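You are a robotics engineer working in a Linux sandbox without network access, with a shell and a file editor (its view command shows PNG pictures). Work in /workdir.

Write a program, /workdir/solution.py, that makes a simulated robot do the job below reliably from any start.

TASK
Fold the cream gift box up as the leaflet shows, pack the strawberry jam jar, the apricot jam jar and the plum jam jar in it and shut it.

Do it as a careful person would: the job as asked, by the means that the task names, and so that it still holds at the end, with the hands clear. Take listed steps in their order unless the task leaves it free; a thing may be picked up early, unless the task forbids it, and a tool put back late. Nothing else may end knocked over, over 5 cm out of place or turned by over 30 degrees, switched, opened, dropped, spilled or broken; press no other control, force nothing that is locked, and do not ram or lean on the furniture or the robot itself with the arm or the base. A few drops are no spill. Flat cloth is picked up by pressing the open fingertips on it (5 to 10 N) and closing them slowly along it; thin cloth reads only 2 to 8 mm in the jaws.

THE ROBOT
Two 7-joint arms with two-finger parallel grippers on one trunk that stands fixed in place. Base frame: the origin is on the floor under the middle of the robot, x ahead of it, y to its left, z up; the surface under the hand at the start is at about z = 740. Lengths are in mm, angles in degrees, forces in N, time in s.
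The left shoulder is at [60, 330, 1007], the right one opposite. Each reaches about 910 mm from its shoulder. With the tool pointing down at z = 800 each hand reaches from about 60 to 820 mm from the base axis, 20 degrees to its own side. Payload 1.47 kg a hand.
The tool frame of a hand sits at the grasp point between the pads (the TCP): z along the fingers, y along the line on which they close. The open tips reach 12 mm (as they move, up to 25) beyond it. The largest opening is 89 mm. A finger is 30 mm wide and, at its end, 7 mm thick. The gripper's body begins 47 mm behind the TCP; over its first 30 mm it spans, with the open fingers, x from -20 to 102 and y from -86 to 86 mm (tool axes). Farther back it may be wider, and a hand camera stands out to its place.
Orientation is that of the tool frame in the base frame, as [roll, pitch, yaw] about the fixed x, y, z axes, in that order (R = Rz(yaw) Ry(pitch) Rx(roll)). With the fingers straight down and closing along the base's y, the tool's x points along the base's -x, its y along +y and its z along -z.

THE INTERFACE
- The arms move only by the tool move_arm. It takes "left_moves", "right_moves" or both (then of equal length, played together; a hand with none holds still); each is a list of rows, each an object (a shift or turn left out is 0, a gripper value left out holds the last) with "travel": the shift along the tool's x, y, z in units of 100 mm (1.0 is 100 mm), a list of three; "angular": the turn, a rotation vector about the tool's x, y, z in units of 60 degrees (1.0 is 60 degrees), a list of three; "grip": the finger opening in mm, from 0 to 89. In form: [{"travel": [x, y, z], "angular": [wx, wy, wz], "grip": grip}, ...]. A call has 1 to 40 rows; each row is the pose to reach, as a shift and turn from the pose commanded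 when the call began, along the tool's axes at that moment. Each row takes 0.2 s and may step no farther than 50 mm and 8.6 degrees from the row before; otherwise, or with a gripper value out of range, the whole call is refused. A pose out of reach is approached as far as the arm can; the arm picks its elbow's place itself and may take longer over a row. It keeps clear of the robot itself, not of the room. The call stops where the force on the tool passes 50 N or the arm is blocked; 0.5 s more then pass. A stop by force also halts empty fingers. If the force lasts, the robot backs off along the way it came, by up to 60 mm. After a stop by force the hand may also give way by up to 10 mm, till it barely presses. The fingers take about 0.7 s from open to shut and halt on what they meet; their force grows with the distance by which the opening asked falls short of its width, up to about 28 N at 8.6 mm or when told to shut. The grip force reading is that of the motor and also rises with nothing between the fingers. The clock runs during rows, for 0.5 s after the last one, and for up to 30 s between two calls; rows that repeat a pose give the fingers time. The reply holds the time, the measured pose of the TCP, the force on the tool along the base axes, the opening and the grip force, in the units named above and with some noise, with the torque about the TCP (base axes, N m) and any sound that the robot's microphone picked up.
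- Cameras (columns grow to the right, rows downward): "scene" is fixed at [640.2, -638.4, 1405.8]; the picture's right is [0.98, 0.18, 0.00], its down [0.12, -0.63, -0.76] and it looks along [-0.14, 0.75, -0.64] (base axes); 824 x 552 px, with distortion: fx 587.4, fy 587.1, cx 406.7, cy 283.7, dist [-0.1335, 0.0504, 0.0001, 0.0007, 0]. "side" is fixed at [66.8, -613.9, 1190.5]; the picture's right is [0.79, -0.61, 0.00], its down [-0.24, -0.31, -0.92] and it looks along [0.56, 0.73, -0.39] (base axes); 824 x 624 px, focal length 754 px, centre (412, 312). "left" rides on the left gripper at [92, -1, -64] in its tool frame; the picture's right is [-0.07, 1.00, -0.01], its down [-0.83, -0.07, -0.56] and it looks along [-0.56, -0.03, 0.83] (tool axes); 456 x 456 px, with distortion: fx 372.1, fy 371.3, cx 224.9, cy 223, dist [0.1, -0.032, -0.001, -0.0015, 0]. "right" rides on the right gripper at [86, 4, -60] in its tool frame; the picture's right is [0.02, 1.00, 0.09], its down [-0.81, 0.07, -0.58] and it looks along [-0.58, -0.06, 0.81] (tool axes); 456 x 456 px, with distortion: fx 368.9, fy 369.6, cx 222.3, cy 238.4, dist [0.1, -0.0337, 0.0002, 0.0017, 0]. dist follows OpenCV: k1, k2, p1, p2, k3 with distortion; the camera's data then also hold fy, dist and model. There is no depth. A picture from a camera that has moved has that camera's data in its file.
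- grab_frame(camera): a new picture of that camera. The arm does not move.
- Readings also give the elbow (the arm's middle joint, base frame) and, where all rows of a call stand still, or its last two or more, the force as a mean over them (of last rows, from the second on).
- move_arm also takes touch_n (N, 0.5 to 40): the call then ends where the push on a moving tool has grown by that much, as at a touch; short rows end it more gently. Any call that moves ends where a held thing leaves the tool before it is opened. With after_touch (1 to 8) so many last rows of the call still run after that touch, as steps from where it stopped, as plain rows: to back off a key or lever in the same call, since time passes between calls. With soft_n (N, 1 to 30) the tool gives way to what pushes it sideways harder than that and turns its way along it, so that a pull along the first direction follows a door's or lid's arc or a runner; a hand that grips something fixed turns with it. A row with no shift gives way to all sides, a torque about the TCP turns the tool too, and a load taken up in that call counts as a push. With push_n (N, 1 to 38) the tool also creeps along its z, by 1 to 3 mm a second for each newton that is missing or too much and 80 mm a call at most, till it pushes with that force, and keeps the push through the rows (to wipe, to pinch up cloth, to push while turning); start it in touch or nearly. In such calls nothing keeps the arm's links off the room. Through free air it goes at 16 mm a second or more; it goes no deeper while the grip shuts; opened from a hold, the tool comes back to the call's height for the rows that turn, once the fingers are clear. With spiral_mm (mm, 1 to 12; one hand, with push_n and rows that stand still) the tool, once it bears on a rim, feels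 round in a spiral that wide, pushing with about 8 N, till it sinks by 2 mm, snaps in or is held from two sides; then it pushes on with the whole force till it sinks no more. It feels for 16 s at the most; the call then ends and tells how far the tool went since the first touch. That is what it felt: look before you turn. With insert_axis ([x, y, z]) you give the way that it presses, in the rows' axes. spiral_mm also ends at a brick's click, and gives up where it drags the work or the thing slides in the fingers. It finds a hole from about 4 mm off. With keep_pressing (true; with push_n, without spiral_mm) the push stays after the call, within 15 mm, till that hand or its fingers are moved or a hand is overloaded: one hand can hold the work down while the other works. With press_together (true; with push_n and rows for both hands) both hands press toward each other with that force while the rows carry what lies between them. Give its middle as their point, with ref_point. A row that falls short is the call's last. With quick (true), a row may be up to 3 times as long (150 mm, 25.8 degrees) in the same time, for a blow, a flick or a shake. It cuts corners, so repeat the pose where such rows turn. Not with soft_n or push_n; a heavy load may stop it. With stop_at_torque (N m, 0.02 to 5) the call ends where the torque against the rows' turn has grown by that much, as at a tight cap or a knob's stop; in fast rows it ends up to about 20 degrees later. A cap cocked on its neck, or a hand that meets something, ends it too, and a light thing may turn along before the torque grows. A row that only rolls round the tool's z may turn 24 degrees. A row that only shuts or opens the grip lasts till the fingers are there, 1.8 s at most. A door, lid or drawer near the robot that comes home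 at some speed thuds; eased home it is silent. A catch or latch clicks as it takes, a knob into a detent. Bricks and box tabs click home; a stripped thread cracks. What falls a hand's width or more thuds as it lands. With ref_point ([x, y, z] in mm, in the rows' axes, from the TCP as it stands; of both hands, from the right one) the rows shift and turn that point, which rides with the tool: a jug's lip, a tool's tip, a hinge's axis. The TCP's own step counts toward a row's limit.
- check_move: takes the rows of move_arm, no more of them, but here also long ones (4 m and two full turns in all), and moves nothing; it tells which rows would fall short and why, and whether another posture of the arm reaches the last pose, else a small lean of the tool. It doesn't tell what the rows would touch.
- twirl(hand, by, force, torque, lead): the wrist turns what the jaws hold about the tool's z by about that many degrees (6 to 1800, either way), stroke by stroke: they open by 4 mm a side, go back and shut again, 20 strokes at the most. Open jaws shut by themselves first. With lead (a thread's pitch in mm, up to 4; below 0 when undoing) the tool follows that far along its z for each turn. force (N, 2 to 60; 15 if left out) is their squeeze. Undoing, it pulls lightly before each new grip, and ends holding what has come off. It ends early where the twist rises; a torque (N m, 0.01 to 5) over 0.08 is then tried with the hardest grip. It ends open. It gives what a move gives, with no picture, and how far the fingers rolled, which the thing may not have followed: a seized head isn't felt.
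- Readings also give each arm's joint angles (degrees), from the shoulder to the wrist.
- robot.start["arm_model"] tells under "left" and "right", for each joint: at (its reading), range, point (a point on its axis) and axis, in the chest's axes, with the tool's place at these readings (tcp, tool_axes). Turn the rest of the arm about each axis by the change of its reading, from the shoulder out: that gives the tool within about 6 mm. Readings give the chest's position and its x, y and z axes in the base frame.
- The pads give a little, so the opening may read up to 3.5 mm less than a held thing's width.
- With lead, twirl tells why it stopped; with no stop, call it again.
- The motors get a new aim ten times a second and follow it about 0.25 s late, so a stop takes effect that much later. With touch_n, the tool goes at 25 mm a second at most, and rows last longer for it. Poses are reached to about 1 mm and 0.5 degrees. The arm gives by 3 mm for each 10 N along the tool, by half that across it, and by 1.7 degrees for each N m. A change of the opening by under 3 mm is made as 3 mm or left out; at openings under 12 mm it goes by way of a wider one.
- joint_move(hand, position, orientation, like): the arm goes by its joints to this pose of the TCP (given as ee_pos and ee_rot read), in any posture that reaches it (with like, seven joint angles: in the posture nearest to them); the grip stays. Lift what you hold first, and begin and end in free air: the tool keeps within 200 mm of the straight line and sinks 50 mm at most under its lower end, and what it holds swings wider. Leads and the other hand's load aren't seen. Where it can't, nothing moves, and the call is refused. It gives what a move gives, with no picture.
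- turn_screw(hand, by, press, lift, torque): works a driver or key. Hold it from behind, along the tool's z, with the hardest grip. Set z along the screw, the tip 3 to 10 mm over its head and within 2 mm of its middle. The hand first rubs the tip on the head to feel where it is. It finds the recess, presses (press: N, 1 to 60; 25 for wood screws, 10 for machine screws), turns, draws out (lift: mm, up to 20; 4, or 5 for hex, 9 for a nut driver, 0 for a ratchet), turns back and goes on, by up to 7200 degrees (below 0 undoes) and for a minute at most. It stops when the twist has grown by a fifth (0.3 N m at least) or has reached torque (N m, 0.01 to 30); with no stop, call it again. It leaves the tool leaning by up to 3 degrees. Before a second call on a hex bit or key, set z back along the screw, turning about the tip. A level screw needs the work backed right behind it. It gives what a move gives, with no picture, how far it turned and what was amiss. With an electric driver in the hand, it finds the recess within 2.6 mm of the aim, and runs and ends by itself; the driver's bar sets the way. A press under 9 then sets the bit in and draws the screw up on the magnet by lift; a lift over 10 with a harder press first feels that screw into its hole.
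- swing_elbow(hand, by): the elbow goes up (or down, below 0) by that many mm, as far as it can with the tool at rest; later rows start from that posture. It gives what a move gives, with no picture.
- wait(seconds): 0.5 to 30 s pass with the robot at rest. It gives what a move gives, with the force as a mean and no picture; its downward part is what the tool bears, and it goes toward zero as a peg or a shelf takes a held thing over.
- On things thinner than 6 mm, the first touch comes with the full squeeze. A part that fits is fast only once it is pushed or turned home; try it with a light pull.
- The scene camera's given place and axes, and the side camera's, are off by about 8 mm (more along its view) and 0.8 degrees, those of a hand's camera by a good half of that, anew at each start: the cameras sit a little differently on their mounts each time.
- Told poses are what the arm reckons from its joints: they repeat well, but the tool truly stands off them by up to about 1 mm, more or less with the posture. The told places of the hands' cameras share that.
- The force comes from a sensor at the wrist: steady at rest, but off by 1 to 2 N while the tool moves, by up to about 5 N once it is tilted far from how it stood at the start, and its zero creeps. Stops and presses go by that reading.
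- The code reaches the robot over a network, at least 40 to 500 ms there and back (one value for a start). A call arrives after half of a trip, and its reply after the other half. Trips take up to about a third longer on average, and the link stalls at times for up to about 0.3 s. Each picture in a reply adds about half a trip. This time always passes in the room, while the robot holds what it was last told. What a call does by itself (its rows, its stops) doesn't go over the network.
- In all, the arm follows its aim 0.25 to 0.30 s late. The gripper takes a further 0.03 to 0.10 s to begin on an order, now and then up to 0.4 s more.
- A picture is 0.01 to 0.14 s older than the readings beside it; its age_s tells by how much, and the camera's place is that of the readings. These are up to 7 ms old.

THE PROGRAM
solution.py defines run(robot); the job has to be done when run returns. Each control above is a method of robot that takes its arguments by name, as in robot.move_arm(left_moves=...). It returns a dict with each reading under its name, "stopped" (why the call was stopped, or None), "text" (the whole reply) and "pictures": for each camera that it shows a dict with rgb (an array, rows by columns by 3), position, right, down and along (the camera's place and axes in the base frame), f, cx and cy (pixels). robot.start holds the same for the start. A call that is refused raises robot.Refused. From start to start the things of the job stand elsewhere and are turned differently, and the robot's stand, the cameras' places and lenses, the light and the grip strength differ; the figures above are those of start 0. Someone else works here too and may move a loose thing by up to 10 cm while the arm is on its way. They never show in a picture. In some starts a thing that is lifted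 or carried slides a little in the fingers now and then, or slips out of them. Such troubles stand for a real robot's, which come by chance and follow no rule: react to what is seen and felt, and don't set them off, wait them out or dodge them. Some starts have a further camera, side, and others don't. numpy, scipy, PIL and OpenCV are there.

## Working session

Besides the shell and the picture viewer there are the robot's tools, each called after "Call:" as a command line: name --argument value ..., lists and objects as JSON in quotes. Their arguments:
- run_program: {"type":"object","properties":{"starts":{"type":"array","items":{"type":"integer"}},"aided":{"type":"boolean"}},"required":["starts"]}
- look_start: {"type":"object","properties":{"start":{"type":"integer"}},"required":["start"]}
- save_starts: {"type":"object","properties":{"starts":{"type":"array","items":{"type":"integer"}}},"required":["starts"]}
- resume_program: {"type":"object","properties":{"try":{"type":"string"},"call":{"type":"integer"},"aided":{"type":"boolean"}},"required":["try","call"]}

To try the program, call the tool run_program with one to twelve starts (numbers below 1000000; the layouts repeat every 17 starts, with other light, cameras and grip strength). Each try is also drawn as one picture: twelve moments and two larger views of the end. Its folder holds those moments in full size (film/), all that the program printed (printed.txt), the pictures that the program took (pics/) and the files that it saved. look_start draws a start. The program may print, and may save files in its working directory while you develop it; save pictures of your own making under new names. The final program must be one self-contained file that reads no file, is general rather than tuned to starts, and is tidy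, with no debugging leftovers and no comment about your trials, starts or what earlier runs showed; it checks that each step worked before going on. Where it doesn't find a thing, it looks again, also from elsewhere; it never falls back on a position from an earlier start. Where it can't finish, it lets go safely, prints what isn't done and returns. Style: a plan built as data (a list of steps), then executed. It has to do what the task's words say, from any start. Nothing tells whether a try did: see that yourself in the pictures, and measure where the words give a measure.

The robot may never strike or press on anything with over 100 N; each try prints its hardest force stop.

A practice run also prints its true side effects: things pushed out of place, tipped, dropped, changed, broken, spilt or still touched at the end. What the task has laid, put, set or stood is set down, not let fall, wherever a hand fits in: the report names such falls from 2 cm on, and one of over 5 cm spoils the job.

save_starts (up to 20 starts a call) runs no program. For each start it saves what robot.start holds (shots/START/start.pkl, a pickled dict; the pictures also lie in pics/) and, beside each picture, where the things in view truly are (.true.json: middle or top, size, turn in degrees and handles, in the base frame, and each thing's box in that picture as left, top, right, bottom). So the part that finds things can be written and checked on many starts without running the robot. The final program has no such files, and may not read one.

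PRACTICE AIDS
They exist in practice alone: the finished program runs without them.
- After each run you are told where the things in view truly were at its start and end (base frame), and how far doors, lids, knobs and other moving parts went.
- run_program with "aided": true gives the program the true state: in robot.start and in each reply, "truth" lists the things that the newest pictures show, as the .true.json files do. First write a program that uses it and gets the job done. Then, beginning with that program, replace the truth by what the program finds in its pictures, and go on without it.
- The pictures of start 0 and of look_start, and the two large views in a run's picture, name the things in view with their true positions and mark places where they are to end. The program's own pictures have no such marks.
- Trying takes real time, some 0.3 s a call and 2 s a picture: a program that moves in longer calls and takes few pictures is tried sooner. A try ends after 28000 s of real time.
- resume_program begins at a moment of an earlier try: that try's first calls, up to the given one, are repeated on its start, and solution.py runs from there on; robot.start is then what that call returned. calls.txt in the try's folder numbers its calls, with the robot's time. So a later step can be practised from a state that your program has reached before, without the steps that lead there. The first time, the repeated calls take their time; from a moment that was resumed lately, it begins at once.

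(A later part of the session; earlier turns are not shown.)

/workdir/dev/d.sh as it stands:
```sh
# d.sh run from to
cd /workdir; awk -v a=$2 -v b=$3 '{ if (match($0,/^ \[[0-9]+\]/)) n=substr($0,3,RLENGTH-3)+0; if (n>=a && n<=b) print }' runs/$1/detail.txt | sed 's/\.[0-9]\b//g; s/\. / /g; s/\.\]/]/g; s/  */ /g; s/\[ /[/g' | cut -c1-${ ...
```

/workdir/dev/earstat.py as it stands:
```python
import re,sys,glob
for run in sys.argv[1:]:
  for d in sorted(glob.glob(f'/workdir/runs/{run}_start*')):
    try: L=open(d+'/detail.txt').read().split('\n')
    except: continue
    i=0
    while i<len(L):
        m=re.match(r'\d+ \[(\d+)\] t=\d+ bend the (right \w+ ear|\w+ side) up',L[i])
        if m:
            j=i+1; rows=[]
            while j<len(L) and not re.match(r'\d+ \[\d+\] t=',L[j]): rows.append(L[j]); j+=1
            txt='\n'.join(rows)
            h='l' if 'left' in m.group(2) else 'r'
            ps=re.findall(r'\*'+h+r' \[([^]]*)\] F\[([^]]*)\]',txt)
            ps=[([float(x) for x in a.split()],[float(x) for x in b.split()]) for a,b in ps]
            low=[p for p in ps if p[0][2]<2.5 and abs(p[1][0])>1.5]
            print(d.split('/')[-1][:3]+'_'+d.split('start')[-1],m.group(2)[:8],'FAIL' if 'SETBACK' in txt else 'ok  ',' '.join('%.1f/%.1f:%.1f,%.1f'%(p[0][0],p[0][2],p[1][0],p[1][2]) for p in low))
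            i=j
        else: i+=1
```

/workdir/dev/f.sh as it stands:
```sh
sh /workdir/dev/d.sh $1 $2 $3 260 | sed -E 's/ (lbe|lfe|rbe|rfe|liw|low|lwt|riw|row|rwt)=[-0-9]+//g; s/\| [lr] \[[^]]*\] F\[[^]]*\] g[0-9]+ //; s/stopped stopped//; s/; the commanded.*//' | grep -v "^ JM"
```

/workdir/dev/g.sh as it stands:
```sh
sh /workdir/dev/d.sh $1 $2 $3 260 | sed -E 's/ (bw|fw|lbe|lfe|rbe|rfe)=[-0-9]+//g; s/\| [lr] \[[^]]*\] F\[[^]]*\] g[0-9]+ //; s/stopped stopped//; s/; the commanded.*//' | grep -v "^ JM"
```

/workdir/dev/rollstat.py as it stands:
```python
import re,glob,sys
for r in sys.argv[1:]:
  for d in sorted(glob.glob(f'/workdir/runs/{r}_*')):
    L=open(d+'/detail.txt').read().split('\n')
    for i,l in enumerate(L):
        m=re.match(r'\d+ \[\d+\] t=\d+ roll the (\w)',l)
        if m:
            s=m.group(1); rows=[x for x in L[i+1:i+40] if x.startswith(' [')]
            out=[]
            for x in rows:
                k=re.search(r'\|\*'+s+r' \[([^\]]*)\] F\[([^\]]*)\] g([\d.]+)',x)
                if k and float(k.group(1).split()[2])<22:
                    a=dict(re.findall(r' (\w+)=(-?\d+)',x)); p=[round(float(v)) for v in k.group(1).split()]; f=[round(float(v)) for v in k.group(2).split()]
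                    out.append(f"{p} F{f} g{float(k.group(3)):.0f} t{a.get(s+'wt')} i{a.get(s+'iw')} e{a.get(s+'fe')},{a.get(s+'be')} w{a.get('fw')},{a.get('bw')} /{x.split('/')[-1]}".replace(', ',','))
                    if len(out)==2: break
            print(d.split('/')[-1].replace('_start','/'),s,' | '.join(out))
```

Call:
run_program --starts '[34,37,38,39,40,42,47,50]' --aided true

```text
start 34: the program ran to its end; ended at 927 s after 685 calls; force stops 0; side effects: none; picture: runs/091_start34/film.png
truly, at the start (base frame, mm): cream gift box middle [449.0, -71.0, 742.0], turned -92.0 degrees; strawberry jam jar middle [682.0, 112.0, 760.0], turned -90.0 degrees; cream gift box inside top [453.0, -71.0, 743.0], turned -92.0 degrees; apricot jam jar middle [536.0, 233.0, 760.0], turned -123.0 degrees; plum jam jar middle [613.0, 230.0, 760.0], turned 74.0 degrees; cream gift box left inner wall middle [456.0, 115.0, 742.0], turned to 0.0 degrees (shut 90.0, open 0.0); cream gift box left wall top middle [455.0, 84.0, 742.0], turned to 0.0 degrees (shut 90.0, open 0.0); cream gift box left outer wall middle [454.0, 51.0, 742.0], turned to -0.0 degrees (shut 90.0, open 0.0); cream gift box left back ear middle [537.0, 40.0, 742.0], turned to 0.0 degrees (shut 90.0, open 0.0); cream gift box right outer wall middle [444.0, -194.0, 742.0], turned to -0.0 degrees (shut 90.0, open 0.0); cream gift box left front ear middle [369.0, 47.0, 742.0], turned to -0.0 degrees (shut 90.0, open 0.0); cream gift box right wall top middle [443.0, -226.0, 742.0], turned to 0.0 degrees (shut 90.0, open 0.0); cream gift box right front ear middle [360.0, -183.0, 742.0], turned to -0.0 degrees (shut 90.0, open 0.0); cream gift box right inner wall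 middle [441.0, -258.0, 742.0], turned to 0.0 degrees (shut 90.0, open 0.0); cream gift box right back ear middle [528.0, -189.0, 742.0], turned to 0.0 degrees (shut 90.0, open 0.0); cream gift box front wall middle [364.0, -68.0, 742.0], turned to 0.0 degrees (shut 90.0, open 0.0)
truly, at the end (base frame, mm): cream gift box middle [456.0, -18.0, 742.0], turned -88.0 degrees; cream gift box right wall top middle [459.0, -108.0, 799.0], turned to 92.8 degrees (shut 90.0, open 0.0); cream gift box right front ear middle [427.0, -109.0, 770.0], turned to 89.5 degrees (shut 90.0, open 0.0); cream gift box right lid wing middle [459.0, -100.0, 777.0], turned to 89.0 degrees (shut 90.0, open 0.0); cream gift box right outer wall middle [459.0, -111.0, 771.0], turned to 89.5 degrees (shut 90.0, open 0.0); cream gift box right inner wall middle [459.0, -104.0, 771.0], turned to 86.5 degrees (shut 90.0, open 0.0); cream gift box left wall top middle [453.0, 73.0, 800.0], turned to 91.6 degrees (shut 90.0, open 0.0); cream gift box lid middle [457.0, -18.0, 799.0], turned to 90.1 degrees (shut 90.0, open 0.0); cream gift box tuck flap middle [402.0, -19.0, 772.0], turned to 89.5 degrees (shut 90.0, open 0.0); cream gift box front wall middle [399.0, -19.0, 770.0], turned to 89.4 degrees (shut 90.0, open 0.0); cream gift box left outer wall middle [453.0, 76.0, 771.0], turned to 89.5 degrees (shut 90.0, open 0.0); cream gift box left lid wing middle [454.0, 64.0, 777.0], turned to 90.2 degrees (shut 90.0, open 0.0); cream gift box left inner wall middle [453.0, 69.0, 771.0], turned to 87.7 degrees (shut 90.0, open 0.0); cream gift box back wall middle [512.0, -16.0, 771.0], turned to 91.0 degrees (shut 90.0, open 0.0); mixer handle middle [375.0, -390.0, 756.0], turned 42.0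 degrees; new cartridge middle [516.0, -448.0, 779.0], turned -57.0 degrees
truly, parts that move: cream gift box left inner wall turns from 90 (shut) to 0 (open) degrees: 0 at the start, 0 to 110.3 on the way, 87.7 at the end; cream gift box left wall top turns from 90 (shut) to 0 (open) degrees: 0 at the start, -0.3 to 93.9 on the way, 91.6 at the end; cream gift box left outer wall turns from 90 (shut) to 0 (open) degrees: -0 at the start, -0 to 90.4 on the way, 89.5 at the end; cream gift box left back ear turns from 90 (shut) to 0 (open) degrees: 0 at the start, -78.8 to 156.8 on the way, 89.5 at the end; cream gift box right outer wall turns from 90 (shut) to 0 (open) degrees: -0 at the start, -0 to 90.4 on the way, 89.5 at the end; cream gift box left front ear turns from 90 (shut) to 0 (open) degrees: -0 at the start, -75.5 to 159.4 on the way, 89.5 at the end; cream gift box right wall top turns from 90 (shut) to 0 (open) degrees: 0 at the start, 0 to 98.9 on the way, 92.8 at the end; cream gift box right front ear turns from 90 (shut) to 0 (open) degrees: -0 at the start, -75.5 to 158.7 on the way, 89.5 at the end

start 37: the program ran to its end; ended at 1207 s after 724 calls; force stops 0; side effects: none; picture: runs/091_start37/film.png
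truly, at the start (base frame, mm): cream gift box middle [428.0, -1.0, 748.0], turned -84.0 degrees; strawberry jam jar middle [484.0, 277.0, 767.0], turned 33.0 degrees; cream gift box inside top [432.0, -1.0, 750.0], turned -84.0 degrees; apricot jam jar middle [556.0, 214.0, 767.0], turned -111.0 degrees; plum jam jar middle [643.0, 232.0, 767.0], turned -16.0 degrees; cream gift box right outer wall middle [440.0, -123.0, 748.0], turned to -0.0 degrees (shut 90.0, open 0.0); cream gift box right back ear middle [523.0, -107.0, 748.0], turned to 0.0 degrees (shut 90.0, open 0.0); cream gift box back wall middle [513.0, 7.0, 748.0], turned to -0.0 degrees (shut 90.0, open 0.0); cream gift box right wall top middle [443.0, -156.0, 748.0], turned to 0.0 degrees (shut 90.0, open 0.0); cream gift box right front ear middle [356.0, -124.0, 748.0], turned to -0.0 degrees (shut 90.0, open 0.0); cream gift box front wall middle [343.0, -10.0, 748.0], turned to 0.0 degrees (shut 90.0, open 0.0); cream gift box right inner wall middle [446.0, -187.0, 748.0], turned to 0.0 degrees (shut 90.0, open 0.0); cream gift box right lid wing middle [608.0, -88.0, 748.0], turned to 0.0 degrees (shut 90.0, open 0.0); cream gift box lid middle [597.0, 15.0, 748.0], turned to -0.0 degrees (shut 90.0, open 0.0); cream gift box left outer wall middle [416.0, 120.0, 748.0], turned to -0.0 degrees (shut 90.0, open 0.0); cream gift box left back ear middle [501.0, 121.0, 748.0], turned to 0.0 degrees (shut 90.0, open 0.0)
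truly, at the end (base frame, mm): cream gift box middle [443.0, -12.0, 748.0], turned -89.0 degrees; cream gift box right wall top middle [445.0, -102.0, 806.0], turned to 91.8 degrees (shut 90.0, open 0.0); cream gift box right front ear middle [413.0, -103.0, 776.0], turned to 89.5 degrees (shut 90.0, open 0.0); cream gift box right lid wing middle [445.0, -94.0, 784.0], turned to 89.7 degrees (shut 90.0, open 0.0); cream gift box right outer wall middle [445.0, -106.0, 778.0], turned to 89.5 degrees (shut 90.0, open 0.0); cream gift box right inner wall middle [445.0, -98.0, 778.0], turned to 87.5 degrees (shut 90.0, open 0.0); cream gift box lid middle [444.0, -12.0, 805.0], turned to 90.6 degrees (shut 90.0, open 0.0); cream gift box left wall top middle [441.0, 78.0, 806.0], turned to 91.2 degrees (shut 90.0, open 0.0); cream gift box tuck flap middle [389.0, -13.0, 778.0], turned to 88.9 degrees (shut 90.0, open 0.0); cream gift box front wall middle [386.0, -13.0, 777.0], turned to 89.2 degrees (shut 90.0, open 0.0); cream gift box left outer wall middle [441.0, 81.0, 778.0], turned to 89.5 degrees (shut 90.0, open 0.0); cream gift box left lid wing middle [442.0, 70.0, 784.0], turned to 90.4 degrees (shut 90.0, open 0.0); cream gift box left inner wall middle [441.0, 74.0, 778.0], turned to 88.1 degrees (shut 90.0, open 0.0); cream gift box back wall middle [499.0, -11.0, 778.0], turned to 91.0 degrees (shut 90.0, open 0.0); new cartridge middle [383.0, -376.0, 786.0], turned -67.0 degrees; mixer handle middle [284.0, -441.0, 765.0], turned -5.0 degrees
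truly, parts that move: cream gift box right outer wall turns from 90 (shut) to 0 (open) degrees: -0 at the start, -1.7 to 90.4 on the way, 89.5 at the end; cream gift box right back ear turns from 90 (shut) to 0 (open) degrees: 0 at the start, -78.8 to 154 on the way, 89.5 at the end; cream gift box back wall turns from 90 (shut) to 0 (open) degrees: -0 at the start, -0 to 163.2 on the way, 91 at the end; cream gift box right wall top turns from 90 (shut) to 0 (open) degrees: 0 at the start, 0 to 98.9 on the way, 91.8 at the end; cream gift box right front ear turns from 90 (shut) to 0 (open) degrees: -0 at the start, -75.8 to 158.4 on the way, 89.5 at the end; cream gift box front wall turns from 90 (shut) to 0 (open) degrees: 0 at the start, 0 to 161.9 on the way, 89.2 at the end; cream gift box right inner wall turns from 90 (shut) to 0 (open) degrees: 0 at the start, 0 to 109.2 on the way, 87.5 at the end; cream gift box right lid wing turns from 90 (shut) to 0 (open) degrees: 0 at the start, -0.8 to 170.5 on the way, 89.7 at the end

start 38: the program ran to its end; ended at 1070 s after 663 calls; force stops 0; side effects: none; picture: runs/091_start38/film.png
truly, at the start (base frame, mm): cream gift box middle [448.0, -57.0, 741.0], turned -70.0 degrees; strawberry jam jar middle [594.0, 364.0, 760.0], turned 137.0 degrees; cream gift box inside top [451.0, -56.0, 742.0], turned -70.0 degrees; apricot jam jar middle [309.0, 169.0, 760.0], turned -164.0 degrees; plum jam jar middle [558.0, 188.0, 760.0], turned -108.0 degrees; cream gift box back wall middle [528.0, -28.0, 741.0], turned to -0.0 degrees (shut 90.0, open 0.0); cream gift box front wall middle [367.0, -86.0, 741.0], turned to 0.0 degrees (shut 90.0, open 0.0); cream gift box right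 outer wall middle [489.0, -172.0, 741.0], turned to -0.0 degrees (shut 90.0, open 0.0); cream gift box right back ear middle [566.0, -136.0, 741.0], turned to 0.0 degrees (shut 90.0, open 0.0); cream gift box right front ear middle [408.0, -194.0, 741.0], turned to -0.0 degrees (shut 90.0, open 0.0); cream gift box left outer wall middle [406.0, 58.0, 741.0], turned to -0.0 degrees (shut 90.0, open 0.0); cream gift box right wall top middle [500.0, -203.0, 741.0], turned to 0.0 degrees (shut 90.0, open 0.0); cream gift box left back ear middle [487.0, 79.0, 741.0], turned to 0.0 degrees (shut 90.0, open 0.0); cream gift box left front ear middle [329.0, 22.0, 741.0], turned to -0.0 degrees (shut 90.0, open 0.0); cream gift box lid middle [607.0, 1.0, 741.0], turned to -0.0 degrees (shut 90.0, open 0.0); cream gift box left wall top middle [395.0, 88.0, 741.0], turned to 0.0 degrees (shut 90.0, open 0.0)
truly, at the end (base frame, mm): cream gift box middle [448.0, 15.0, 741.0], turned -88.0 degrees; cream gift box right wall top middle [451.0, -75.0, 799.0], turned to 92.7 degrees (shut 90.0, open 0.0); cream gift box right front ear middle [419.0, -76.0, 769.0], turned to 89.5 degrees (shut 90.0, open 0.0); cream gift box right lid wing middle [451.0, -67.0, 775.0], turned to 92.0 degrees (shut 90.0, open 0.0); cream gift box right outer wall middle [451.0, -79.0, 770.0], turned to 89.5 degrees (shut 90.0, open 0.0); cream gift box right inner wall middle [451.0, -72.0, 770.0], turned to 86.6 degrees (shut 90.0, open 0.0); cream gift box left wall top middle [445.0, 105.0, 799.0], turned to 90.9 degrees (shut 90.0, open 0.0); cream gift box lid middle [449.0, 15.0, 797.0], turned to 91.5 degrees (shut 90.0, open 0.0); cream gift box front wall middle [391.0, 13.0,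 770.0], turned to 89.2 degrees (shut 90.0, open 0.0); cream gift box tuck flap middle [394.0, 13.0, 769.0], turned to 88.0 degrees (shut 90.0, open 0.0); cream gift box left outer wall middle [445.0, 108.0, 770.0], turned to 89.5 degrees (shut 90.0, open 0.0); cream gift box left lid wing middle [446.0, 97.0, 775.0], turned to 90.5 degrees (shut 90.0, open 0.0); cream gift box left inner wall middle [445.0, 101.0, 770.0], turned to 88.3 degrees (shut 90.0, open 0.0); cream gift box back wall middle [504.0, 17.0, 770.0], turned to 90.8 degrees (shut 90.0, open 0.0); thrust ring middle [419.0, -380.0, 744.0], turned -131.0 degrees; mixer handle middle [300.0, -461.0, 757.0], turned -57.0 degrees
truly, parts that move: cream gift box back wall turns from 90 (shut) to 0 (open) degrees: -0 at the start, -0 to 163.3 on the way, 90.8 at the end; cream gift box front wall turns from 90 (shut) to 0 (open) degrees: 0 at the start, 0 to 162.3 on the way, 89.2 at the end; cream gift box right outer wall turns from 90 (shut) to 0 (open) degrees: -0 at the start, -0 to 90.4 on the way, 89.5 at the end; cream gift box right back ear turns from 90 (shut) to 0 (open) degrees: 0 at the start, -78.8 to 156 on the way, 89.5 at the end; cream gift box right front ear turns from 90 (shut) to 0 (open) degrees: -0 at the start, -77 to 158 on the way, 89.5 at the end; cream gift box left outer wall turns from 90 (shut) to 0 (open) degrees: -0 at the start, -0.1 to 90.4 on the way, 89.5 at the end; cream gift box right wall top turns from 90 (shut) to 0 (open) degrees: 0 at the start, 0 to 99.3 on the way, 92.7 at the end; cream gift box left back ear turns from 90 (shut) to 0 (open) degrees: 0 at the start, -78.8 to 154.7 on the way, 89.5 at the end

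start 39: the program ran to its end; ended at 1091 s after 691 calls; force stops 0; side effects: none; picture: runs/091_start39/film.png
truly, at the start (base frame, mm): cream gift box middle [412.0, 33.0, 745.0], turned -90.0 degrees; strawberry jam jar middle [427.0, 409.0, 763.0], turned -43.0 degrees; cream gift box inside top [416.0, 33.0, 746.0], turned -90.0 degrees; apricot jam jar middle [534.0, 313.0, 763.0], turned -121.0 degrees; plum jam jar middle [614.0, 370.0, 763.0], turned 37.0 degrees; cream gift box right back ear middle [496.0, -83.0, 745.0], turned to 0.0 degrees (shut 90.0, open 0.0); cream gift box right lid wing middle [582.0, -71.0, 745.0], turned to 0.0 degrees (shut 90.0, open 0.0); cream gift box back wall middle [498.0, 32.0, 745.0], turned to -0.0 degrees (shut 90.0, open 0.0); cream gift box lid middle [582.0, 32.0, 745.0], turned to -0.0 degrees (shut 90.0, open 0.0); cream gift box right outer wall middle [412.0, -90.0, 745.0], turned to -0.0 degrees (shut 90.0, open 0.0); cream gift box right wall top middle [411.0, -122.0, 745.0], turned to 0.0 degrees (shut 90.0, open 0.0); cream gift box tuck flap middle [662.0, 31.0, 745.0], turned to -0.0 degrees (shut 90.0, open 0.0); cream gift box right inner wall middle [411.0, -154.0, 745.0], turned to 0.0 degrees (shut 90.0, open 0.0); cream gift box left lid wing middle [583.0, 135.0, 745.0], turned to 0.0 degrees (shut 90.0, open 0.0); cream gift box left back ear middle [497.0, 147.0, 745.0], turned to 0.0 degrees (shut 90.0, open 0.0); gift box leaflet middle [819.0, -13.0, 876.0], turned -84.0 degrees
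truly, at the end (base frame, mm): cream gift box middle [425.0, 94.0, 745.0], turned -91.0 degrees; cream gift box right wall top middle [422.0, 4.0, 803.0], turned to 91.1 degrees (shut 90.0, open 0.0); cream gift box right front ear middle [390.0, 5.0, 773.0], turned to 89.5 degrees (shut 90.0, open 0.0); cream gift box right lid wing middle [422.0, 12.0, 781.0], turned to 90.4 degrees (shut 90.0, open 0.0); cream gift box right outer wall middle [422.0, 1.0, 774.0], turned to 89.5 degrees (shut 90.0, open 0.0); cream gift box right inner wall middle [423.0, 8.0, 774.0], turned to 88.2 degrees (shut 90.0, open 0.0); cream gift box left wall top middle [427.0, 184.0, 803.0], turned to 91.1 degrees (shut 90.0, open 0.0); cream gift box lid middle [425.0, 94.0, 802.0], turned to 89.7 degrees (shut 90.0, open 0.0); cream gift box tuck flap middle [371.0, 95.0, 775.0], turned to 89.9 degrees (shut 90.0, open 0.0); cream gift box front wall middle [368.0, 96.0, 773.0], turned to 89.2 degrees (shut 90.0, open 0.0); cream gift box left outer wall middle [427.0, 188.0, 774.0], turned to 89.5 degrees (shut 90.0, open 0.0); cream gift box left lid wing middle [426.0, 176.0, 781.0], turned to 90.1 degrees (shut 90.0, open 0.0); cream gift box left inner wall middle [427.0, 181.0, 774.0], turned to 88.1 degrees (shut 90.0, open 0.0); cream gift box back wall middle [481.0, 93.0, 774.0], turned to 91.2 degrees (shut 90.0, open 0.0); thrust ring middle [420.0, -295.0, 748.0], turned -104.0 degrees; mixer handle middle [348.0, -378.0, 761.0], turned -3.0 degrees
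truly, parts that move: cream gift box right back ear turns from 90 (shut) to 0 (open) degrees: 0 at the start, -78.8 to 157 on the way, 89.5 at the end; cream gift box right lid wing turns from 90 (shut) to 0 (open) degrees: 0 at the start, -3.4 to 171.2 on the way, 90.4 at the end; cream gift box back wall turns from 90 (shut) to 0 (open) degrees: -0 at the start, -0 to 163.1 on the way, 91.2 at the end; cream gift box lid turns from 90 (shut) to 0 (open) degrees: -0 at the start, -1.2 to 89.7 on the way, 89.7 at the end; cream gift box right outer wall turns from 90 (shut) to 0 (open) degrees: -0 at the start, -0 to 90.5 on the way, 89.5 at the end; cream gift box right wall top turns from 90 (shut) to 0 (open) degrees: 0 at the start, 0 to 99 on the way, 91.1 at the end; cream gift box tuck flap turns from 90 (shut) to 0 (open) degrees: -0 at the start, -1.1 to 109.1 on the way, 89.9 at the end; cream gift box right inner wall turns from 90 (shut) to 0 (open) degrees: 0 at the start, 0 to 109 on the way, 88.2 at the end

start 40: the program ran to its end; ended at 992 s after 630 calls; force stops 0; side effects: none; picture: runs/091_start40/film.png
truly, at the start (base frame, mm): cream gift box middle [468.0, -100.0, 737.0], turned -95.0 degrees; strawberry jam jar middle [633.0, 334.0, 754.0], turned -119.0 degrees; cream gift box inside top [472.0, -100.0, 738.0], turned -95.0 degrees; apricot jam jar middle [428.0, 387.0, 754.0], turned -32.0 degrees; plum jam jar middle [647.0, 236.0, 754.0], turned -134.0 degrees; cream gift box front wall middle [383.0, -92.0, 737.0], turned to 0.0 degrees (shut 90.0, open 0.0); cream gift box right outer wall middle [457.0, -222.0, 737.0], turned to -0.0 degrees (shut 90.0, open 0.0); cream gift box right front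 ear middle [374.0, -206.0, 737.0], turned to -0.0 degrees (shut 90.0, open 0.0); cream gift box back wall middle [553.0, -107.0, 737.0], turned to -0.0 degrees (shut 90.0, open 0.0); cream gift box right wall top middle [454.0, -254.0, 737.0], turned to 0.0 degrees (shut 90.0, open 0.0); cream gift box right back ear middle [541.0, -222.0, 737.0], turned to 0.0 degrees (shut 90.0, open 0.0); cream gift box right inner wall middle [451.0, -286.0, 737.0], turned to 0.0 degrees (shut 90.0, open 0.0); cream gift box left outer wall middle [479.0, 22.0, 737.0], turned to -0.0 degrees (shut 90.0, open 0.0); cream gift box left front ear middle [394.0, 22.0, 737.0], turned to -0.0 degrees (shut 90.0, open 0.0); cream gift box left back ear middle [562.0, 7.0, 737.0], turned to 0.0 degrees (shut 90.0, open 0.0); cream gift box left wall top middle [482.0, 55.0, 737.0], turned to 0.0 degrees (shut 90.0, open 0.0)
truly, at the end (base frame, mm): cream gift box middle [450.0, 9.0, 737.0], turned -88.0 degrees; cream gift box right wall top middle [453.0, -82.0, 795.0], turned to 92.7 degrees (shut 90.0, open 0.0); cream gift box right front ear middle [421.0, -83.0, 765.0], turned to 89.5 degrees (shut 90.0, open 0.0); cream gift box right lid wing middle [453.0, -73.0, 772.0], turned to 90.0 degrees (shut 90.0, open 0.0); cream gift box right outer wall middle [453.0, -85.0, 766.0], turned to 89.5 degrees (shut 90.0, open 0.0); cream gift box right inner wall middle [453.0, -78.0, 766.0], turned to 86.6 degrees (shut 90.0, open 0.0); cream gift box lid middle [451.0, 9.0, 793.0], turned to 91.0 degrees (shut 90.0, open 0.0); cream gift box left wall top middle [447.0, 99.0, 795.0], turned to 91.6 degrees (shut 90.0, open 0.0); cream gift box front wall middle [393.0, 7.0, 765.0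], turned to 89.2 degrees (shut 90.0, open 0.0); cream gift box tuck flap middle [396.0, 7.0, 766.0], turned to 88.6 degrees (shut 90.0, open 0.0); cream gift box left outer wall middle [447.0, 102.0, 766.0], turned to 89.5 degrees (shut 90.0, open 0.0); cream gift box left lid wing middle [448.0, 90.0, 772.0], turned to 92.0 degrees (shut 90.0, open 0.0); cream gift box left inner wall middle [447.0, 95.0, 766.0], turned to 87.7 degrees (shut 90.0, open 0.0); cream gift box back wall middle [506.0, 10.0, 766.0], turned to 90.9 degrees (shut 90.0, open 0.0); new cartridge middle [560.0, -350.0, 774.0], turned -49.0 degrees; mixer handle middle [366.0, -447.0, 753.0], turned -8.0 degrees
truly, parts that move: cream gift box front wall turns from 90 (shut) to 0 (open) degrees: 0 at the start, 0 to 162.3 on the way, 89.2 at the end; cream gift box right outer wall turns from 90 (shut) to 0 (open) degrees: -0 at the start, -0 to 90.4 on the way, 89.5 at the end; cream gift box right front ear turns from 90 (shut) to 0 (open) degrees: -0 at the start, -76.8 to 158.4 on the way, 89.5 at the end; cream gift box back wall turns from 90 (shut) to 0 (open) degrees: -0 at the start, -0 to 163.1 on the way, 90.9 at the end; cream gift box right wall top turns from 90 (shut) to 0 (open) degrees: 0 at the start, 0 to 99.2 on the way, 92.7 at the end; cream gift box right back ear turns from 90 (shut) to 0 (open) degrees: 0 at the start, -78.8 to 155.9 on the way, 89.5 at the end; cream gift box right inner wall turns from 90 (shut) to 0 (open) degrees: 0 at the start, 0 to 109.5 on the way, 86.6 at the end; cream gift box left outer wall turns from 90 (shut) to 0 (open) degrees: -0 at the start, -0.1 to 90.4 on the way, 89.5 at the end

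start 42: the program ran to its end; ended at 1277 s after 755 calls; force stops 0; side effects: none; picture: runs/091_start42/film.png
truly, at the start (base frame, mm): cream gift box middle [473.0, -3.0, 742.0], turned 145.0 degrees; strawberry jam jar middle [641.0, 244.0, 760.0], turned -116.0 degrees; cream gift box inside top [471.0, -6.0, 743.0], turned 145.0 degrees; apricot jam jar middle [494.0, 310.0, 760.0], turned 77.0 degrees; plum jam jar middle [342.0, 334.0, 760.0], turned -30.0 degrees; cream gift box back wall middle [424.0, -73.0, 742.0], turned to -0.0 degrees (shut 90.0, open 0.0); cream gift box left back ear middle [520.0, -137.0, 742.0], turned to 0.0 degrees (shut 90.0, open 0.0); cream gift box left outer wall middle [574.0, -72.0, 742.0], turned to -0.0 degrees (shut 90.0, open 0.0); cream gift box lid middle [377.0, -142.0, 742.0], turned to -0.0 degrees (shut 90.0, open 0.0); cream gift box front wall middle [521.0, 67.0, 742.0], turned to 0.0 degrees (shut 90.0, open 0.0); cream gift box right back ear middle [331.0, -7.0, 742.0], turned to -0.0 degrees (shut 90.0, open 0.0); cream gift box right outer wall middle [372.0, 67.0, 742.0], turned to -0.0 degrees (shut 90.0, open 0.0); cream gift box left wall top middle [601.0, -91.0, 742.0], turned to 0.0 degrees (shut 90.0, open 0.0); cream gift box left lid wing middle [461.0, -202.0, 742.0], turned to 0.0 degrees (shut 90.0, open 0.0); cream gift box left front ear middle [615.0, 1.0, 742.0], turned to -0.0 degrees (shut 90.0, open 0.0); cream gift box right lid wing middle [291.0, -85.0, 742.0], turned to 0.0 degrees (shut 90.0, open 0.0)
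truly, at the end (base frame, mm): cream gift box middle [443.0, 35.0, 742.0], turned -89.0 degrees; cream gift box right wall top middle [445.0, -55.0, 800.0], turned to 92.7 degrees (shut 90.0, open 0.0); cream gift box right front ear middle [413.0, -55.0, 770.0], turned to 89.5 degrees (shut 90.0, open 0.0); cream gift box right lid wing middle [445.0, -47.0, 776.0], turned to 89.7 degrees (shut 90.0, open 0.0); cream gift box right outer wall middle [445.0, -58.0, 771.0], turned to 89.5 degrees (shut 90.0, open 0.0); cream gift box right inner wall middle [445.0, -51.0, 771.0], turned to 86.6 degrees (shut 90.0, open 0.0); cream gift box lid middle [443.0, 35.0, 798.0], turned to 91.2 degrees (shut 90.0, open 0.0); cream gift box left wall top middle [441.0, 126.0, 800.0], turned to 89.8 degrees (shut 90.0, open 0.0); cream gift box front wall middle [386.0, 34.0, 771.0], turned to 89.2 degrees (shut 90.0, open 0.0); cream gift box tuck flap middle [389.0, 34.0, 770.0], turned to 88.3 degrees (shut 90.0, open 0.0); cream gift box left outer wall middle [440.0, 129.0, 771.0], turned to 89.5 degrees (shut 90.0, open 0.0); cream gift box left lid wing middle [441.0, 117.0, 776.0], turned to 91.1 degrees (shut 90.0, open 0.0); cream gift box left inner wall middle [441.0, 122.0, 771.0], turned to 89.5 degrees (shut 90.0, open 0.0); cream gift box back wall middle [499.0, 37.0, 771.0], turned to 90.9 degrees (shut 90.0, open 0.0); mixer handle middle [371.0, -363.0, 758.0], turned -28.0 degrees; thrust ring middle [467.0, -325.0, 745.0], turned -132.0 degrees
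truly, parts that move: cream gift box back wall turns from 90 (shut) to 0 (open) degrees: -0 at the start, -0 to 163 on the way, 90.9 at the end; cream gift box left back ear turns from 90 (shut) to 0 (open) degrees: 0 at the start, -78.8 to 155.3 on the way, 89.5 at the end; cream gift box left outer wall turns from 90 (shut) to 0 (open) degrees: -0 at the start, -0 to 90.4 on the way, 89.5 at the end; cream gift box lid turns from 90 (shut) to 0 (open) degrees: -0 at the start, -1.4 to 91.2 on the way, 91.2 at the end; cream gift box front wall turns from 90 (shut) to 0 (open) degrees: 0 at the start, 0 to 162.3 on the way, 89.2 at the end; cream gift box right back ear turns from 90 (shut) to 0 (open) degrees: -0 at the start, -78.8 to 157.2 on the way, 89.5 at the end; cream gift box right outer wall turns from 90 (shut) to 0 (open) degrees: -0 at the start, -2.2 to 90.4 on the way, 89.5 at the end; cream gift box left wall top turns from 90 (shut) to 0 (open) degrees: 0 at the start, -0.3 to 91.3 on the way, 89.8 at the end

start 47: the program ran to its end; ended at 1057 s after 760 calls; force stops 0; side effects: none; picture: runs/091_start47/film.png
truly, at the start (base frame, mm): cream gift box middle [326.0, -33.0, 750.0], turned -102.0 degrees; strawberry jam jar middle [362.0, 363.0, 768.0], turned -145.0 degrees; cream gift box inside top [330.0, -33.0, 752.0], turned -102.0 degrees; apricot jam jar middle [420.0, 300.0, 768.0], turned 34.0 degrees; plum jam jar middle [537.0, 166.0, 768.0], turned -91.0 degrees; cream gift box left lid wing middle [515.0, 31.0, 750.0], turned to 0.0 degrees (shut 90.0, open 0.0); cream gift box left back ear middle [433.0, 61.0, 750.0], turned to 0.0 degrees (shut 90.0, open 0.0); cream gift box back wall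 middle [410.0, -51.0, 750.0], turned to -0.0 degrees (shut 90.0, open 0.0); cream gift box lid middle [491.0, -69.0, 750.0], turned to -0.0 degrees (shut 90.0, open 0.0); cream gift box tuck flap middle [570.0, -87.0, 750.0], turned to -0.0 degrees (shut 90.0, open 0.0); cream gift box left outer wall middle [353.0, 87.0, 750.0], turned to -0.0 degrees (shut 90.0, open 0.0); cream gift box left wall top middle [360.0, 119.0, 750.0], turned to 0.0 degrees (shut 90.0, open 0.0); cream gift box right lid wing middle [470.0, -170.0, 750.0], turned to 0.0 degrees (shut 90.0, open 0.0); cream gift box left inner wall middle [366.0, 150.0, 750.0], turned to 0.0 degrees (shut 90.0, open 0.0); cream gift box right back ear middle [383.0, -163.0, 750.0], turned to 0.0 degrees (shut 90.0, open 0.0); cream gift box left front ear middle [269.0, 98.0, 750.0], turned to -0.0 degrees (shut 90.0, open 0.0)
truly, at the end (base frame, mm): cream gift box middle [415.0, 35.0, 750.0], turned -88.0 degrees; cream gift box right wall top middle [418.0, -55.0, 808.0], turned to 91.5 degrees (shut 90.0, open 0.0); cream gift box right front ear middle [387.0, -57.0, 778.0], turned to 89.5 degrees (shut 90.0, open 0.0); cream gift box right lid wing middle [418.0, -48.0, 785.0], turned to 88.9 degrees (shut 90.0, open 0.0); cream gift box right outer wall middle [418.0, -59.0, 779.0], turned to 89.5 degrees (shut 90.0, open 0.0); cream gift box right inner wall middle [418.0, -52.0, 779.0], turned to 87.8 degrees (shut 90.0, open 0.0); cream gift box left wall top middle [412.0, 125.0, 809.0], turned to 83.8 degrees (shut 90.0, open 0.0); cream gift box lid middle [416.0, 35.0, 806.0], turned to 90.9 degrees (shut 90.0, open 0.0); cream gift box front wall middle [358.0, 33.0, 779.0], turned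 to 89.4 degrees (shut 90.0, open 0.0); cream gift box tuck flap middle [361.0, 33.0, 779.0], turned to 88.7 degrees (shut 90.0, open 0.0); cream gift box left outer wall middle [411.0, 128.0, 779.0], turned to 89.6 degrees (shut 90.0, open 0.0); cream gift box left lid wing middle [412.0, 117.0, 785.0], turned to 90.3 degrees (shut 90.0, open 0.0); cream gift box left inner wall middle [412.0, 121.0, 780.0], turned to 95.5 degrees (shut 90.0, open 0.0); cream gift box back wall middle [471.0, 37.0, 779.0], turned to 90.9 degrees (shut 90.0, open 0.0); new cartridge middle [456.0, -343.0, 787.0], turned -60.0 degrees; cartridge middle [512.0, -375.0, 787.0], turned -97.0 degrees
truly, parts that move: cream gift box left lid wing turns from 90 (shut) to 0 (open) degrees: 0 at the start, 0 to 172 on the way, 90.3 at the end; cream gift box left back ear turns from 90 (shut) to 0 (open) degrees: 0 at the start, -78.8 to 154.7 on the way, 89.5 at the end; cream gift box back wall turns from 90 (shut) to 0 (open) degrees: -0 at the start, -0 to 163.2 on the way, 90.9 at the end; cream gift box lid turns from 90 (shut) to 0 (open) degrees: -0 at the start, -1.1 to 90.9 on the way, 90.9 at the end; cream gift box tuck flap turns from 90 (shut) to 0 (open) degrees: -0 at the start, -1.9 to 109.8 on the way, 88.7 at the end; cream gift box left outer wall turns from 90 (shut) to 0 (open) degrees: -0 at the start, -0 to 90.4 on the way, 89.6 at the end; cream gift box left wall top turns from 90 (shut) to 0 (open) degrees: 0 at the start, -0.3 to 86 on the way, 83.8 at the end; cream gift box right lid wing turns from 90 (shut) to 0 (open) degrees: 0 at the start, -2.9 to 170.1 on the way, 88.9 at the end

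start 50: the program ran to its end; ended at 1114 s after 674 calls; force stops 0; side effects: none; picture: runs/091_start50/film.png
truly, at the start (base frame, mm): cream gift box middle [521.0, -44.0, 732.0], turned -96.0 degrees; strawberry jam jar middle [699.0, 169.0, 751.0], turned -131.0 degrees; cream gift box inside top [525.0, -44.0, 733.0], turned -96.0 degrees; apricot jam jar middle [599.0, 285.0, 751.0], turned 122.0 degrees; plum jam jar middle [518.0, 259.0, 751.0], turned -104.0 degrees; cream gift box right front ear middle [424.0, -148.0, 732.0], turned to -0.0 degrees (shut 90.0, open 0.0); cream gift box right outer wall middle [507.0, -165.0, 732.0], turned to -0.0 degrees (shut 90.0, open 0.0); cream gift box right wall top middle [503.0, -198.0, 732.0], turned to 0.0 degrees (shut 90.0, open 0.0); cream gift box front wall middle [436.0, -34.0, 732.0], turned to 0.0 degrees (shut 90.0, open 0.0); cream gift box right inner wall middle [500.0, -229.0, 732.0], turned to 0.0 degrees (shut 90.0, open 0.0); cream gift box right back ear middle [592.0, -167.0, 732.0], turned to 0.0 degrees (shut 90.0, open 0.0); cream gift box back wall middle [606.0, -53.0, 732.0], turned to -0.0 degrees (shut 90.0, open 0.0); mixer handle middle [438.0, -356.0, 746.0], turned 5.0 degrees; cream gift box left front ear middle [450.0, 80.0, 732.0], turned to -0.0 degrees (shut 90.0, open 0.0); cream gift box left outer wall middle [535.0, 78.0, 732.0], turned to -0.0 degrees (shut 90.0, open 0.0); cream gift box right lid wing middle [678.0, -166.0, 732.0], turned to 0.0 degrees (shut 90.0, open 0.0)
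truly, at the end (base frame, mm): cream gift box middle [449.0, 30.0, 732.0], turned -89.0 degrees; cream gift box right wall top middle [450.0, -60.0, 790.0], turned to 91.0 degrees (shut 90.0, open 0.0); cream gift box right front ear middle [418.0, -61.0, 760.0], turned to 89.5 degrees (shut 90.0, open 0.0); cream gift box right lid wing middle [451.0, -52.0, 766.0], turned to 90.5 degrees (shut 90.0, open 0.0); cream gift box right outer wall middle [450.0, -64.0, 761.0], turned to 89.5 degrees (shut 90.0, open 0.0); cream gift box right inner wall middle [450.0, -57.0, 761.0], turned to 88.3 degrees (shut 90.0, open 0.0); cream gift box lid middle [450.0, 30.0, 787.0], turned to 91.5 degrees (shut 90.0, open 0.0); cream gift box left wall top middle [448.0, 120.0, 790.0], turned to 89.8 degrees (shut 90.0, open 0.0); cream gift box front wall middle [392.0, 29.0, 760.0], turned to 89.2 degrees (shut 90.0, open 0.0); cream gift box tuck flap middle [395.0, 29.0, 760.0], turned to 88.0 degrees (shut 90.0, open 0.0); cream gift box left outer wall middle [448.0, 123.0, 761.0], turned to 89.5 degrees (shut 90.0, open 0.0); cream gift box left lid wing middle [448.0, 111.0, 766.0], turned to 92.0 degrees (shut 90.0, open 0.0); cream gift box left inner wall middle [448.0, 116.0, 761.0], turned to 89.4 degrees (shut 90.0, open 0.0); cream gift box back wall middle [505.0, 30.0, 761.0], turned to 90.8 degrees (shut 90.0, open 0.0); mixer handle middle [438.0, -356.0, 746.0], turned 5.0 degrees; thrust ring middle [518.0, -415.0, 735.0], turned -139.0 degrees
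truly, parts that move: cream gift box right front ear turns from 90 (shut) to 0 (open) degrees: -0 at the start, -75.6 to 158.8 on the way, 89.5 at the end; cream gift box right outer wall turns from 90 (shut) to 0 (open) degrees: -0 at the start, -0 to 90.4 on the way, 89.5 at the end; cream gift box right wall top turns from 90 (shut) to 0 (open) degrees: 0 at the start, 0 to 99 on the way, 91 at the end; cream gift box front wall turns from 90 (shut) to 0 (open) degrees: 0 at the start, 0 to 161.9 on the way, 89.2 at the end; cream gift box right inner wall turns from 90 (shut) to 0 (open) degrees: 0 at the start, 0 to 109.6 on the way, 88.3 at the end; cream gift box right back ear turns from 90 (shut) to 0 (open) degrees: 0 at the start, -78.8 to 154.8 on the way, 89.5 at the end; cream gift box back wall turns from 90 (shut) to 0 (open) degrees: -0 at the start, -0 to 163.2 on the way, 90.8 at the end; cream gift box left front ear turns from 90 (shut) to 0 (open) degrees: -0 at the start, -75.6 to 161.7 on the way, 89.5 at the end
```

```bash
cd /workdir && python3 dev/sm.py 091 | cut -c1-200
```

```text
== 091_start34
5 [138] t=165 bend the right back ear up
 SETBACK the right back ear stands at 1 degrees
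22 [395] t=536 fold the right back ear in
 loc 440 0.79 err[-0.5 -2.4 -0.5 0.3] rbe=80
32 [603] t=811 fold the right wing in
 loc 479 0.72 err[-0.9 -0.6 -0.5 0.1] llw=56(47) rlw=88(89)
37 [673] t=913 take the hands away
The box is folded, packed and shut.
END
  elbow 351.1
== 091_start37
27 [461] t=798 pack the first jar
 SETBACK the jar slipped out of the fingers
27 [487] t=837 pack the first jar
 loc 268 0.70 err[-0.1 -2. 0.5 0.3]
28 [532] t=903 pack the second jar
 loc 268 0.71 err[-0.2 -2. 0.5 0.3]
37 [712] t=1187 take the hands away
The box is folded, packed and shut.
END
  elbow 390.9
== 091_start38
37 [651] t=1052 take the hands away
The box is folded, packed and shut.
END
  elbow 0
== 091_start39
10 [204] t=294 fold the back wall upright
 loc 863 0.89 err[-0.5 0.9 0.5 0.1] bw=98(98) lbe=-52(-42)
11 [224] t=331 fold the front wall upright
 loc 765 0.82 err[ 0.1 0.1 0.5 -0.1] fw=96(96) lbe=-52(-42)
31 [569] t=896 bend the lid's wings
 loc 637 0.70 err[-1.5 0. 0.5 0.3] llw=-11(48) rlw=49(48)
37 [679] t=1074 take the hands away
The box is folded, packed and shut.
END
  elbow 383.9
== 091_start40
37 [618] t=974 take the hands away
The box is folded, packed and shut.
END
  elbow 0
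== 091_start42
23 [467] t=786 bend the right side up
 loc 375 0.66 err[-0.4 -0.7 0.4 0.2] l=8(-1) rwt=11(11)
24 [480] t=811 raise the right side
 loc 278 0.64 err[-0.6 -0.8 0.4 0.1] l=10(-1) row=41
25 [489] t=832 roll the right inner wall in
 loc 228 0.43 err[ 0.9 0.4 0.1 -0.2] l=8(-1) row=90(90)
37 [743] t=1257 take the hands away
The box is folded, packed and shut.
END
  elbow 354.9
== 091_start47
31 [639] t=891 bend the lid's wings
 loc 342 0.61 err[-0.3 0.4 -0.1 0. ] lwt=89(84) llw=47(48) rlw=57(47)
37 [748] t=1043 take the hands away
The box is folded, packed and shut.
END
  elbow 364.0
== 091_start50
20 [350] t=588 let go of the base
 loc 623 0.80 err[ 0.1 -0.2 0.9 -0.1] fw=77(88) rfe=-33(-40)
21 [359] t=600 fold the right front ear in
 loc 527 0.71 err[ 0.4 -0.4 0.9 0.1] fw=75(88) rfe=70(83)
22 [368] t=617 fold the right back ear in
 loc 478 0.65 err[ 0.4 -0.6 0.9 -0.2] fw=75(88) rfe=70(83) rbe=80
23 [377] t=635 bend the right side up
 loc 437 0.76 err[ 0.1 -0.4 0.9 -0.1] fw=76(88) rfe=66(83) rwt=12(10)
24 [391] t=661 raise the right side
 loc 398 0.71 err[-0.2 0.1 0.9 -0. ] fw=77(88) row=40
37 [662] t=1095 take the hands away
The box is folded, packed and shut.
END
  elbow 0
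```

```bash
cd /workdir && cp -r src src_091; python3 dev/earstat.py 091 | grep -v " si"; sh dev/f.sh 091_start34 139 148; python3 dev/rollstat.py 091 | cut -c1-200; grep -n "roll the left" runs/091_start47/log.txt
```

```text
091_34 right ba FAIL 156.9/-0.3:7.2,0.8 156.5/-0.3:8.9,0.7
091_34 right ba ok   156.9/-0.1:7.2,1.1 155.4/-0.2:7.7,0.7 155.3/-0.2:7.7,0.6 154.9/0.0:9.1,0.4
091_34 right fr ok   155.6/0.1:9.7,2.1
091_37 right ba ok   156.5/0.1:5.7,1.2 156.3/0.1:8.6,1.5
091_37 right fr ok   156.4/-0.2:9.2,2.3
091_38 right ba ok   156.4/0.3:8.5,3.1 156.2/0.3:9.4,3.3
091_38 right fr ok   156.5/-0.0:10.8,5.5
091_39 right ba ok   156.5/-0.0:8.6,2.7 156.4/-0.0:8.3,2.6 156.4/-0.0:10.3,4.8
091_39 right fr ok   156.7/-0.2:12.0,6.1 156.7/-0.2:9.4,3.0
091_40 right ba ok   156.6/-0.1:7.7,3.7 156.5/0.0:8.9,3.9
091_40 right fr ok   156.6/0.1:10.7,2.7
091_42 right ba ok   156.9/-0.0:7.5,2.2 156.9/-0.0:8.4,2.2 156.4/-0.0:8.3,1.7 156.2/-0.0:10.1,2.1
091_42 right fr ok   156.7/0.1:10.4,3.9
091_47 right ba ok   157.4/-0.2:8.1,2.6 156.6/-0.3:9.0,4.5
091_47 right fr ok   156.1/-0.0:12.6,6.0 156.0/-0.0:10.4,5.6
091_50 right ba ok   156.1/0.0:6.5,4.4 155.6/-0.1:7.4,4.5 155.5/-0.1:8.0,4.5 155.4/-0.1:9.1,4.8
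091_50 right fr ok   156.3/-0.3:8.5,5.3
 [139] 168 |*r [165 78 39] F[-0 0 -0] g0 @455,-21,740/-90/0
 [140] 169 |*r [165 77 4] F[0 0 -0] g0 @455,-21,740/-90/0
 [141] 170 |*r [165 77 -0] F[0 0 -0] g0 @455,-21,740/-90/0
 !! 141  in row 6 (right hand): the force on the tool changed by as much as was asked
 [142] 172 |*r [156 78 -0] F[7 -0 0] g0 @455,-21,740/-90/0
 [143] 173 |*r [156 78 -0] F[8 0 0] g0 @456,-21,740/-89/0
 [144] 175 |*r [134 78 35] F[0 0 -0] g0 @456,-21,740/-89/0
 [145] 177 |*r [167 78 55] F[-0 0 -0] g0 @456,-21,740/-89/0
 [146] 179 |*r [200 -0 110 ] F[-0 0 -0] g60 @456,-21,740/-89/0
 [147] 180 | r [200 -0 110 ] F[-0 0 -0] g60 @456,-21,740/-89/0
 loc 818 0.94 err[-0 -0 -0 -0 ]
091/34 l [80,-4,17] F[-1,0,0] g34 t76 i76 e90,90 w83,83 /0 | [90,-4,19] F[3,-1,0] g9 t70 i110 e90,90 w83,83 /0
091/34 r [80,-5,17] F[-2,1,2] g36 t99 i50 e90,90 w89,None /0 | [90,-4,20] F[0,1,0] g10 t74 i106 e90,90 w88,None /0
091/37 l [80,-4,18] F[0,0,1] g36 t85 i67 e90,90 w84,84 /0 | [90,-4,20] F[3,0,0] g9 t70 i110 e90,90 w84,84 /0
091/37 r [80,-3,17] F[-2,-1,0] g34 t99 i53 e90,90 w89,None /0 | [89,-3,20] F[-3,-1,-1] g9 t71 i109 e90,90 wNone,None /0
091/38 l [80,-4,18] F[-1,0,1] g35 t85 i66 e90,90 w84,84 /0 | [90,-4,19] F[2,-1,-4] g9 t70 i110 e90,90 w84,84 /0
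091/38 r [80,-4,18] F[0,1,2] g35 t99 i50 e90,90 w89,None /0 | [90,-4,19] F[1,1,-1] g9 t71 i109 e90,90 wNone,None /0
091/39 l [79,-3,17] F[-1,-1,1] g34 t85 i67 e90,90 w84,84 /0 | [90,-3,19] F[2,-1,-1] g9 t70 i110 e90,90 w84,84 /0
091/39 r [81,-4,18] F[0,0,0] g36 t99 i52 e90,90 wNone,None /0 | [90,-4,20] F[-3,0,-1] g9 t71 i109 e90,90 wNone,None /0
091/40 l [80,-4,18] F[0,1,1] g35 t85 i66 e90,90 w84,84 /0 | [90,-4,19] F[2,1,0] g9 t70 i110 e90,90 w84,84 /0
091/40 r [80,-4,18] F[-2,0,2] g35 t99 i51 e90,90 w89,None /0 | [90,-4,19] F[0,0,0] g9 t71 i110 e90,90 wNone,None /0
091/42 l [81,-4,18] F[-1,0,2] g35 t85 i67 e90,90 w84,84 /0 | [90,-4,20] F[1,0,0] g9 t70 i110 e90,90 w84,84 /0
091/42 r [79,-4,17] F[-1,0,2] g35 t99 i51 e90,90 w89,None /0 | [90,-4,20] F[1,0,0] g9 t71 i109 e90,90 wNone,None /0
091/47 l [80,-4,18] F[0,1,2] g35 t78 i75 e90,90 w83,83 /0 | [89,-4,20] F[0,1,0] g10 t69 i111 e90,90 w83,83 /0
091/47 r [80,-4,17] F[-2,0,0] g34 t99 i52 eNone,90 w89,88 /0 | [89,-4,19] F[-1,0,-1] g9 t70 i110 eNone,90 w89,88 /0
091/50 l [80,-4,17] F[-1,0,0] g34 t85 i67 e90,90 w84,84 /0 | [90,-4,19] F[0,2,-1] g9 t70 i110 e90,90 w84,84 /0
091/50 r [81,-4,18] F[-2,0,1] g35 t99 i52 e90,90 wNone,None /0 | [90,-4,20] F[-3,0,-1] g9 t70 i110 e90,90 wNone,None /1
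38:18 [380] t=530 roll the left inner wall in
```

```bash
cd /workdir && sh dev/g.sh 091_start47 384 404 | cut -c1-150; echo; grep -n "roll the left" runs/091_start50/log.txt
```

```text
 [384] 536 |*l [227 -9 119] F[0 0 -0] g16 liw=3 lwt=13 @414,29,748/-87/0
 [385] 539 |*l [108 -3 107] F[1 0 -0] g55 liw=6 low=90 lwt=20 @414,29,748/-87/0
 [386] 541 |*l [81 -3 71 ] F[0 1 3 ] g55 liw=17 low=90 lwt=62 @414,29,748/-87/0
 [387] 545 |*l [80 -3 17] F[-0 1 1] g35 liw=75 low=90 lwt=78 @414,29,748/-87/0
 [388] 555 |*l [89 -3 19] F[0 1 0] g9 liw=111 low=90 lwt=69 @414,30,748/-87/0
 [389] 558 |*l [89 -3 19] F[-2 -4 14] g9 liw=109 low=90 lwt=71 @414,30,748/-87/0
 [390] 559 |*l [89 -3 19] F[-3 -4 20] g9 liw=109 low=90 lwt=71 @414,30,748/-87/0
 [391] 561 |*l [89 -3 19] F[-4 -6 26] g9 liw=108 low=90 lwt=72 @414,30,748/-87/0
 [392] 563 |*l [89 -3 18] F[-5 -5 29] g9 liw=107 low=90 lwt=73 @414,30,748/-87/0
 [393] 564 |*l [89 -3 18] F[-6 -5 34] g9 liw=105 low=90 lwt=76 @414,30,748/-87/0
 [394] 566 |*l [89 -3 17] F[-7 -4 39] g9 liw=99 low=90 lwt=81 @414,30,748/-87/0
 !! 394 heard click, click
 [395] 569 |*l [89 -3 17] F[2 -1 6] g9 liw=98 low=90 lwt=83 @414,30,748/-87/0
 [396] 572 |*l [88 -3 75] F[0 0 -0] g0 liw=98 low=90 lwt=81 @414,30,748/-87/0
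 [397] 575 |*l [86 -3 61] F[1 -2 10] g0 liw=98 low=90 lwt=81 @414,30,748/-87/0
 [398] 577 |*l [86 -3 60] F[1 -2 21] g0 liw=94 low=90 lwt=86 @414,30,748/-87/0
 [399] 579 |*l [88 -7 85] F[0 0 -0] g0 liw=94 low=90 lwt=86 @414,30,748/-87/0
 [400] 580 | r [59 -4 3] F[1 -2 22 ] g30 liw=94 low=90 lwt=86 @414,30,748/-87/0
 [401] 582 |*l [120 -31 115] F[0 0 -0] g20 liw=94 low=90 lwt=86 @414,30,748/-87/0
 [402] 583 | r [59 -4 3] F[2 -2 22] g30 liw=94 low=90 lwt=86 @414,30,748/-87/0
 [403] 584 |*l [180 -79 118] F[0 0 -0] g60 liw=94 lwt=86 @414,30,748/-87/0
 [404] 585 |*l [179 -79 109] F[0 0 -0] g60 lwt=86 @414,30,748/-87/0

37:18 [316] t=513 roll the left inner wall in
```

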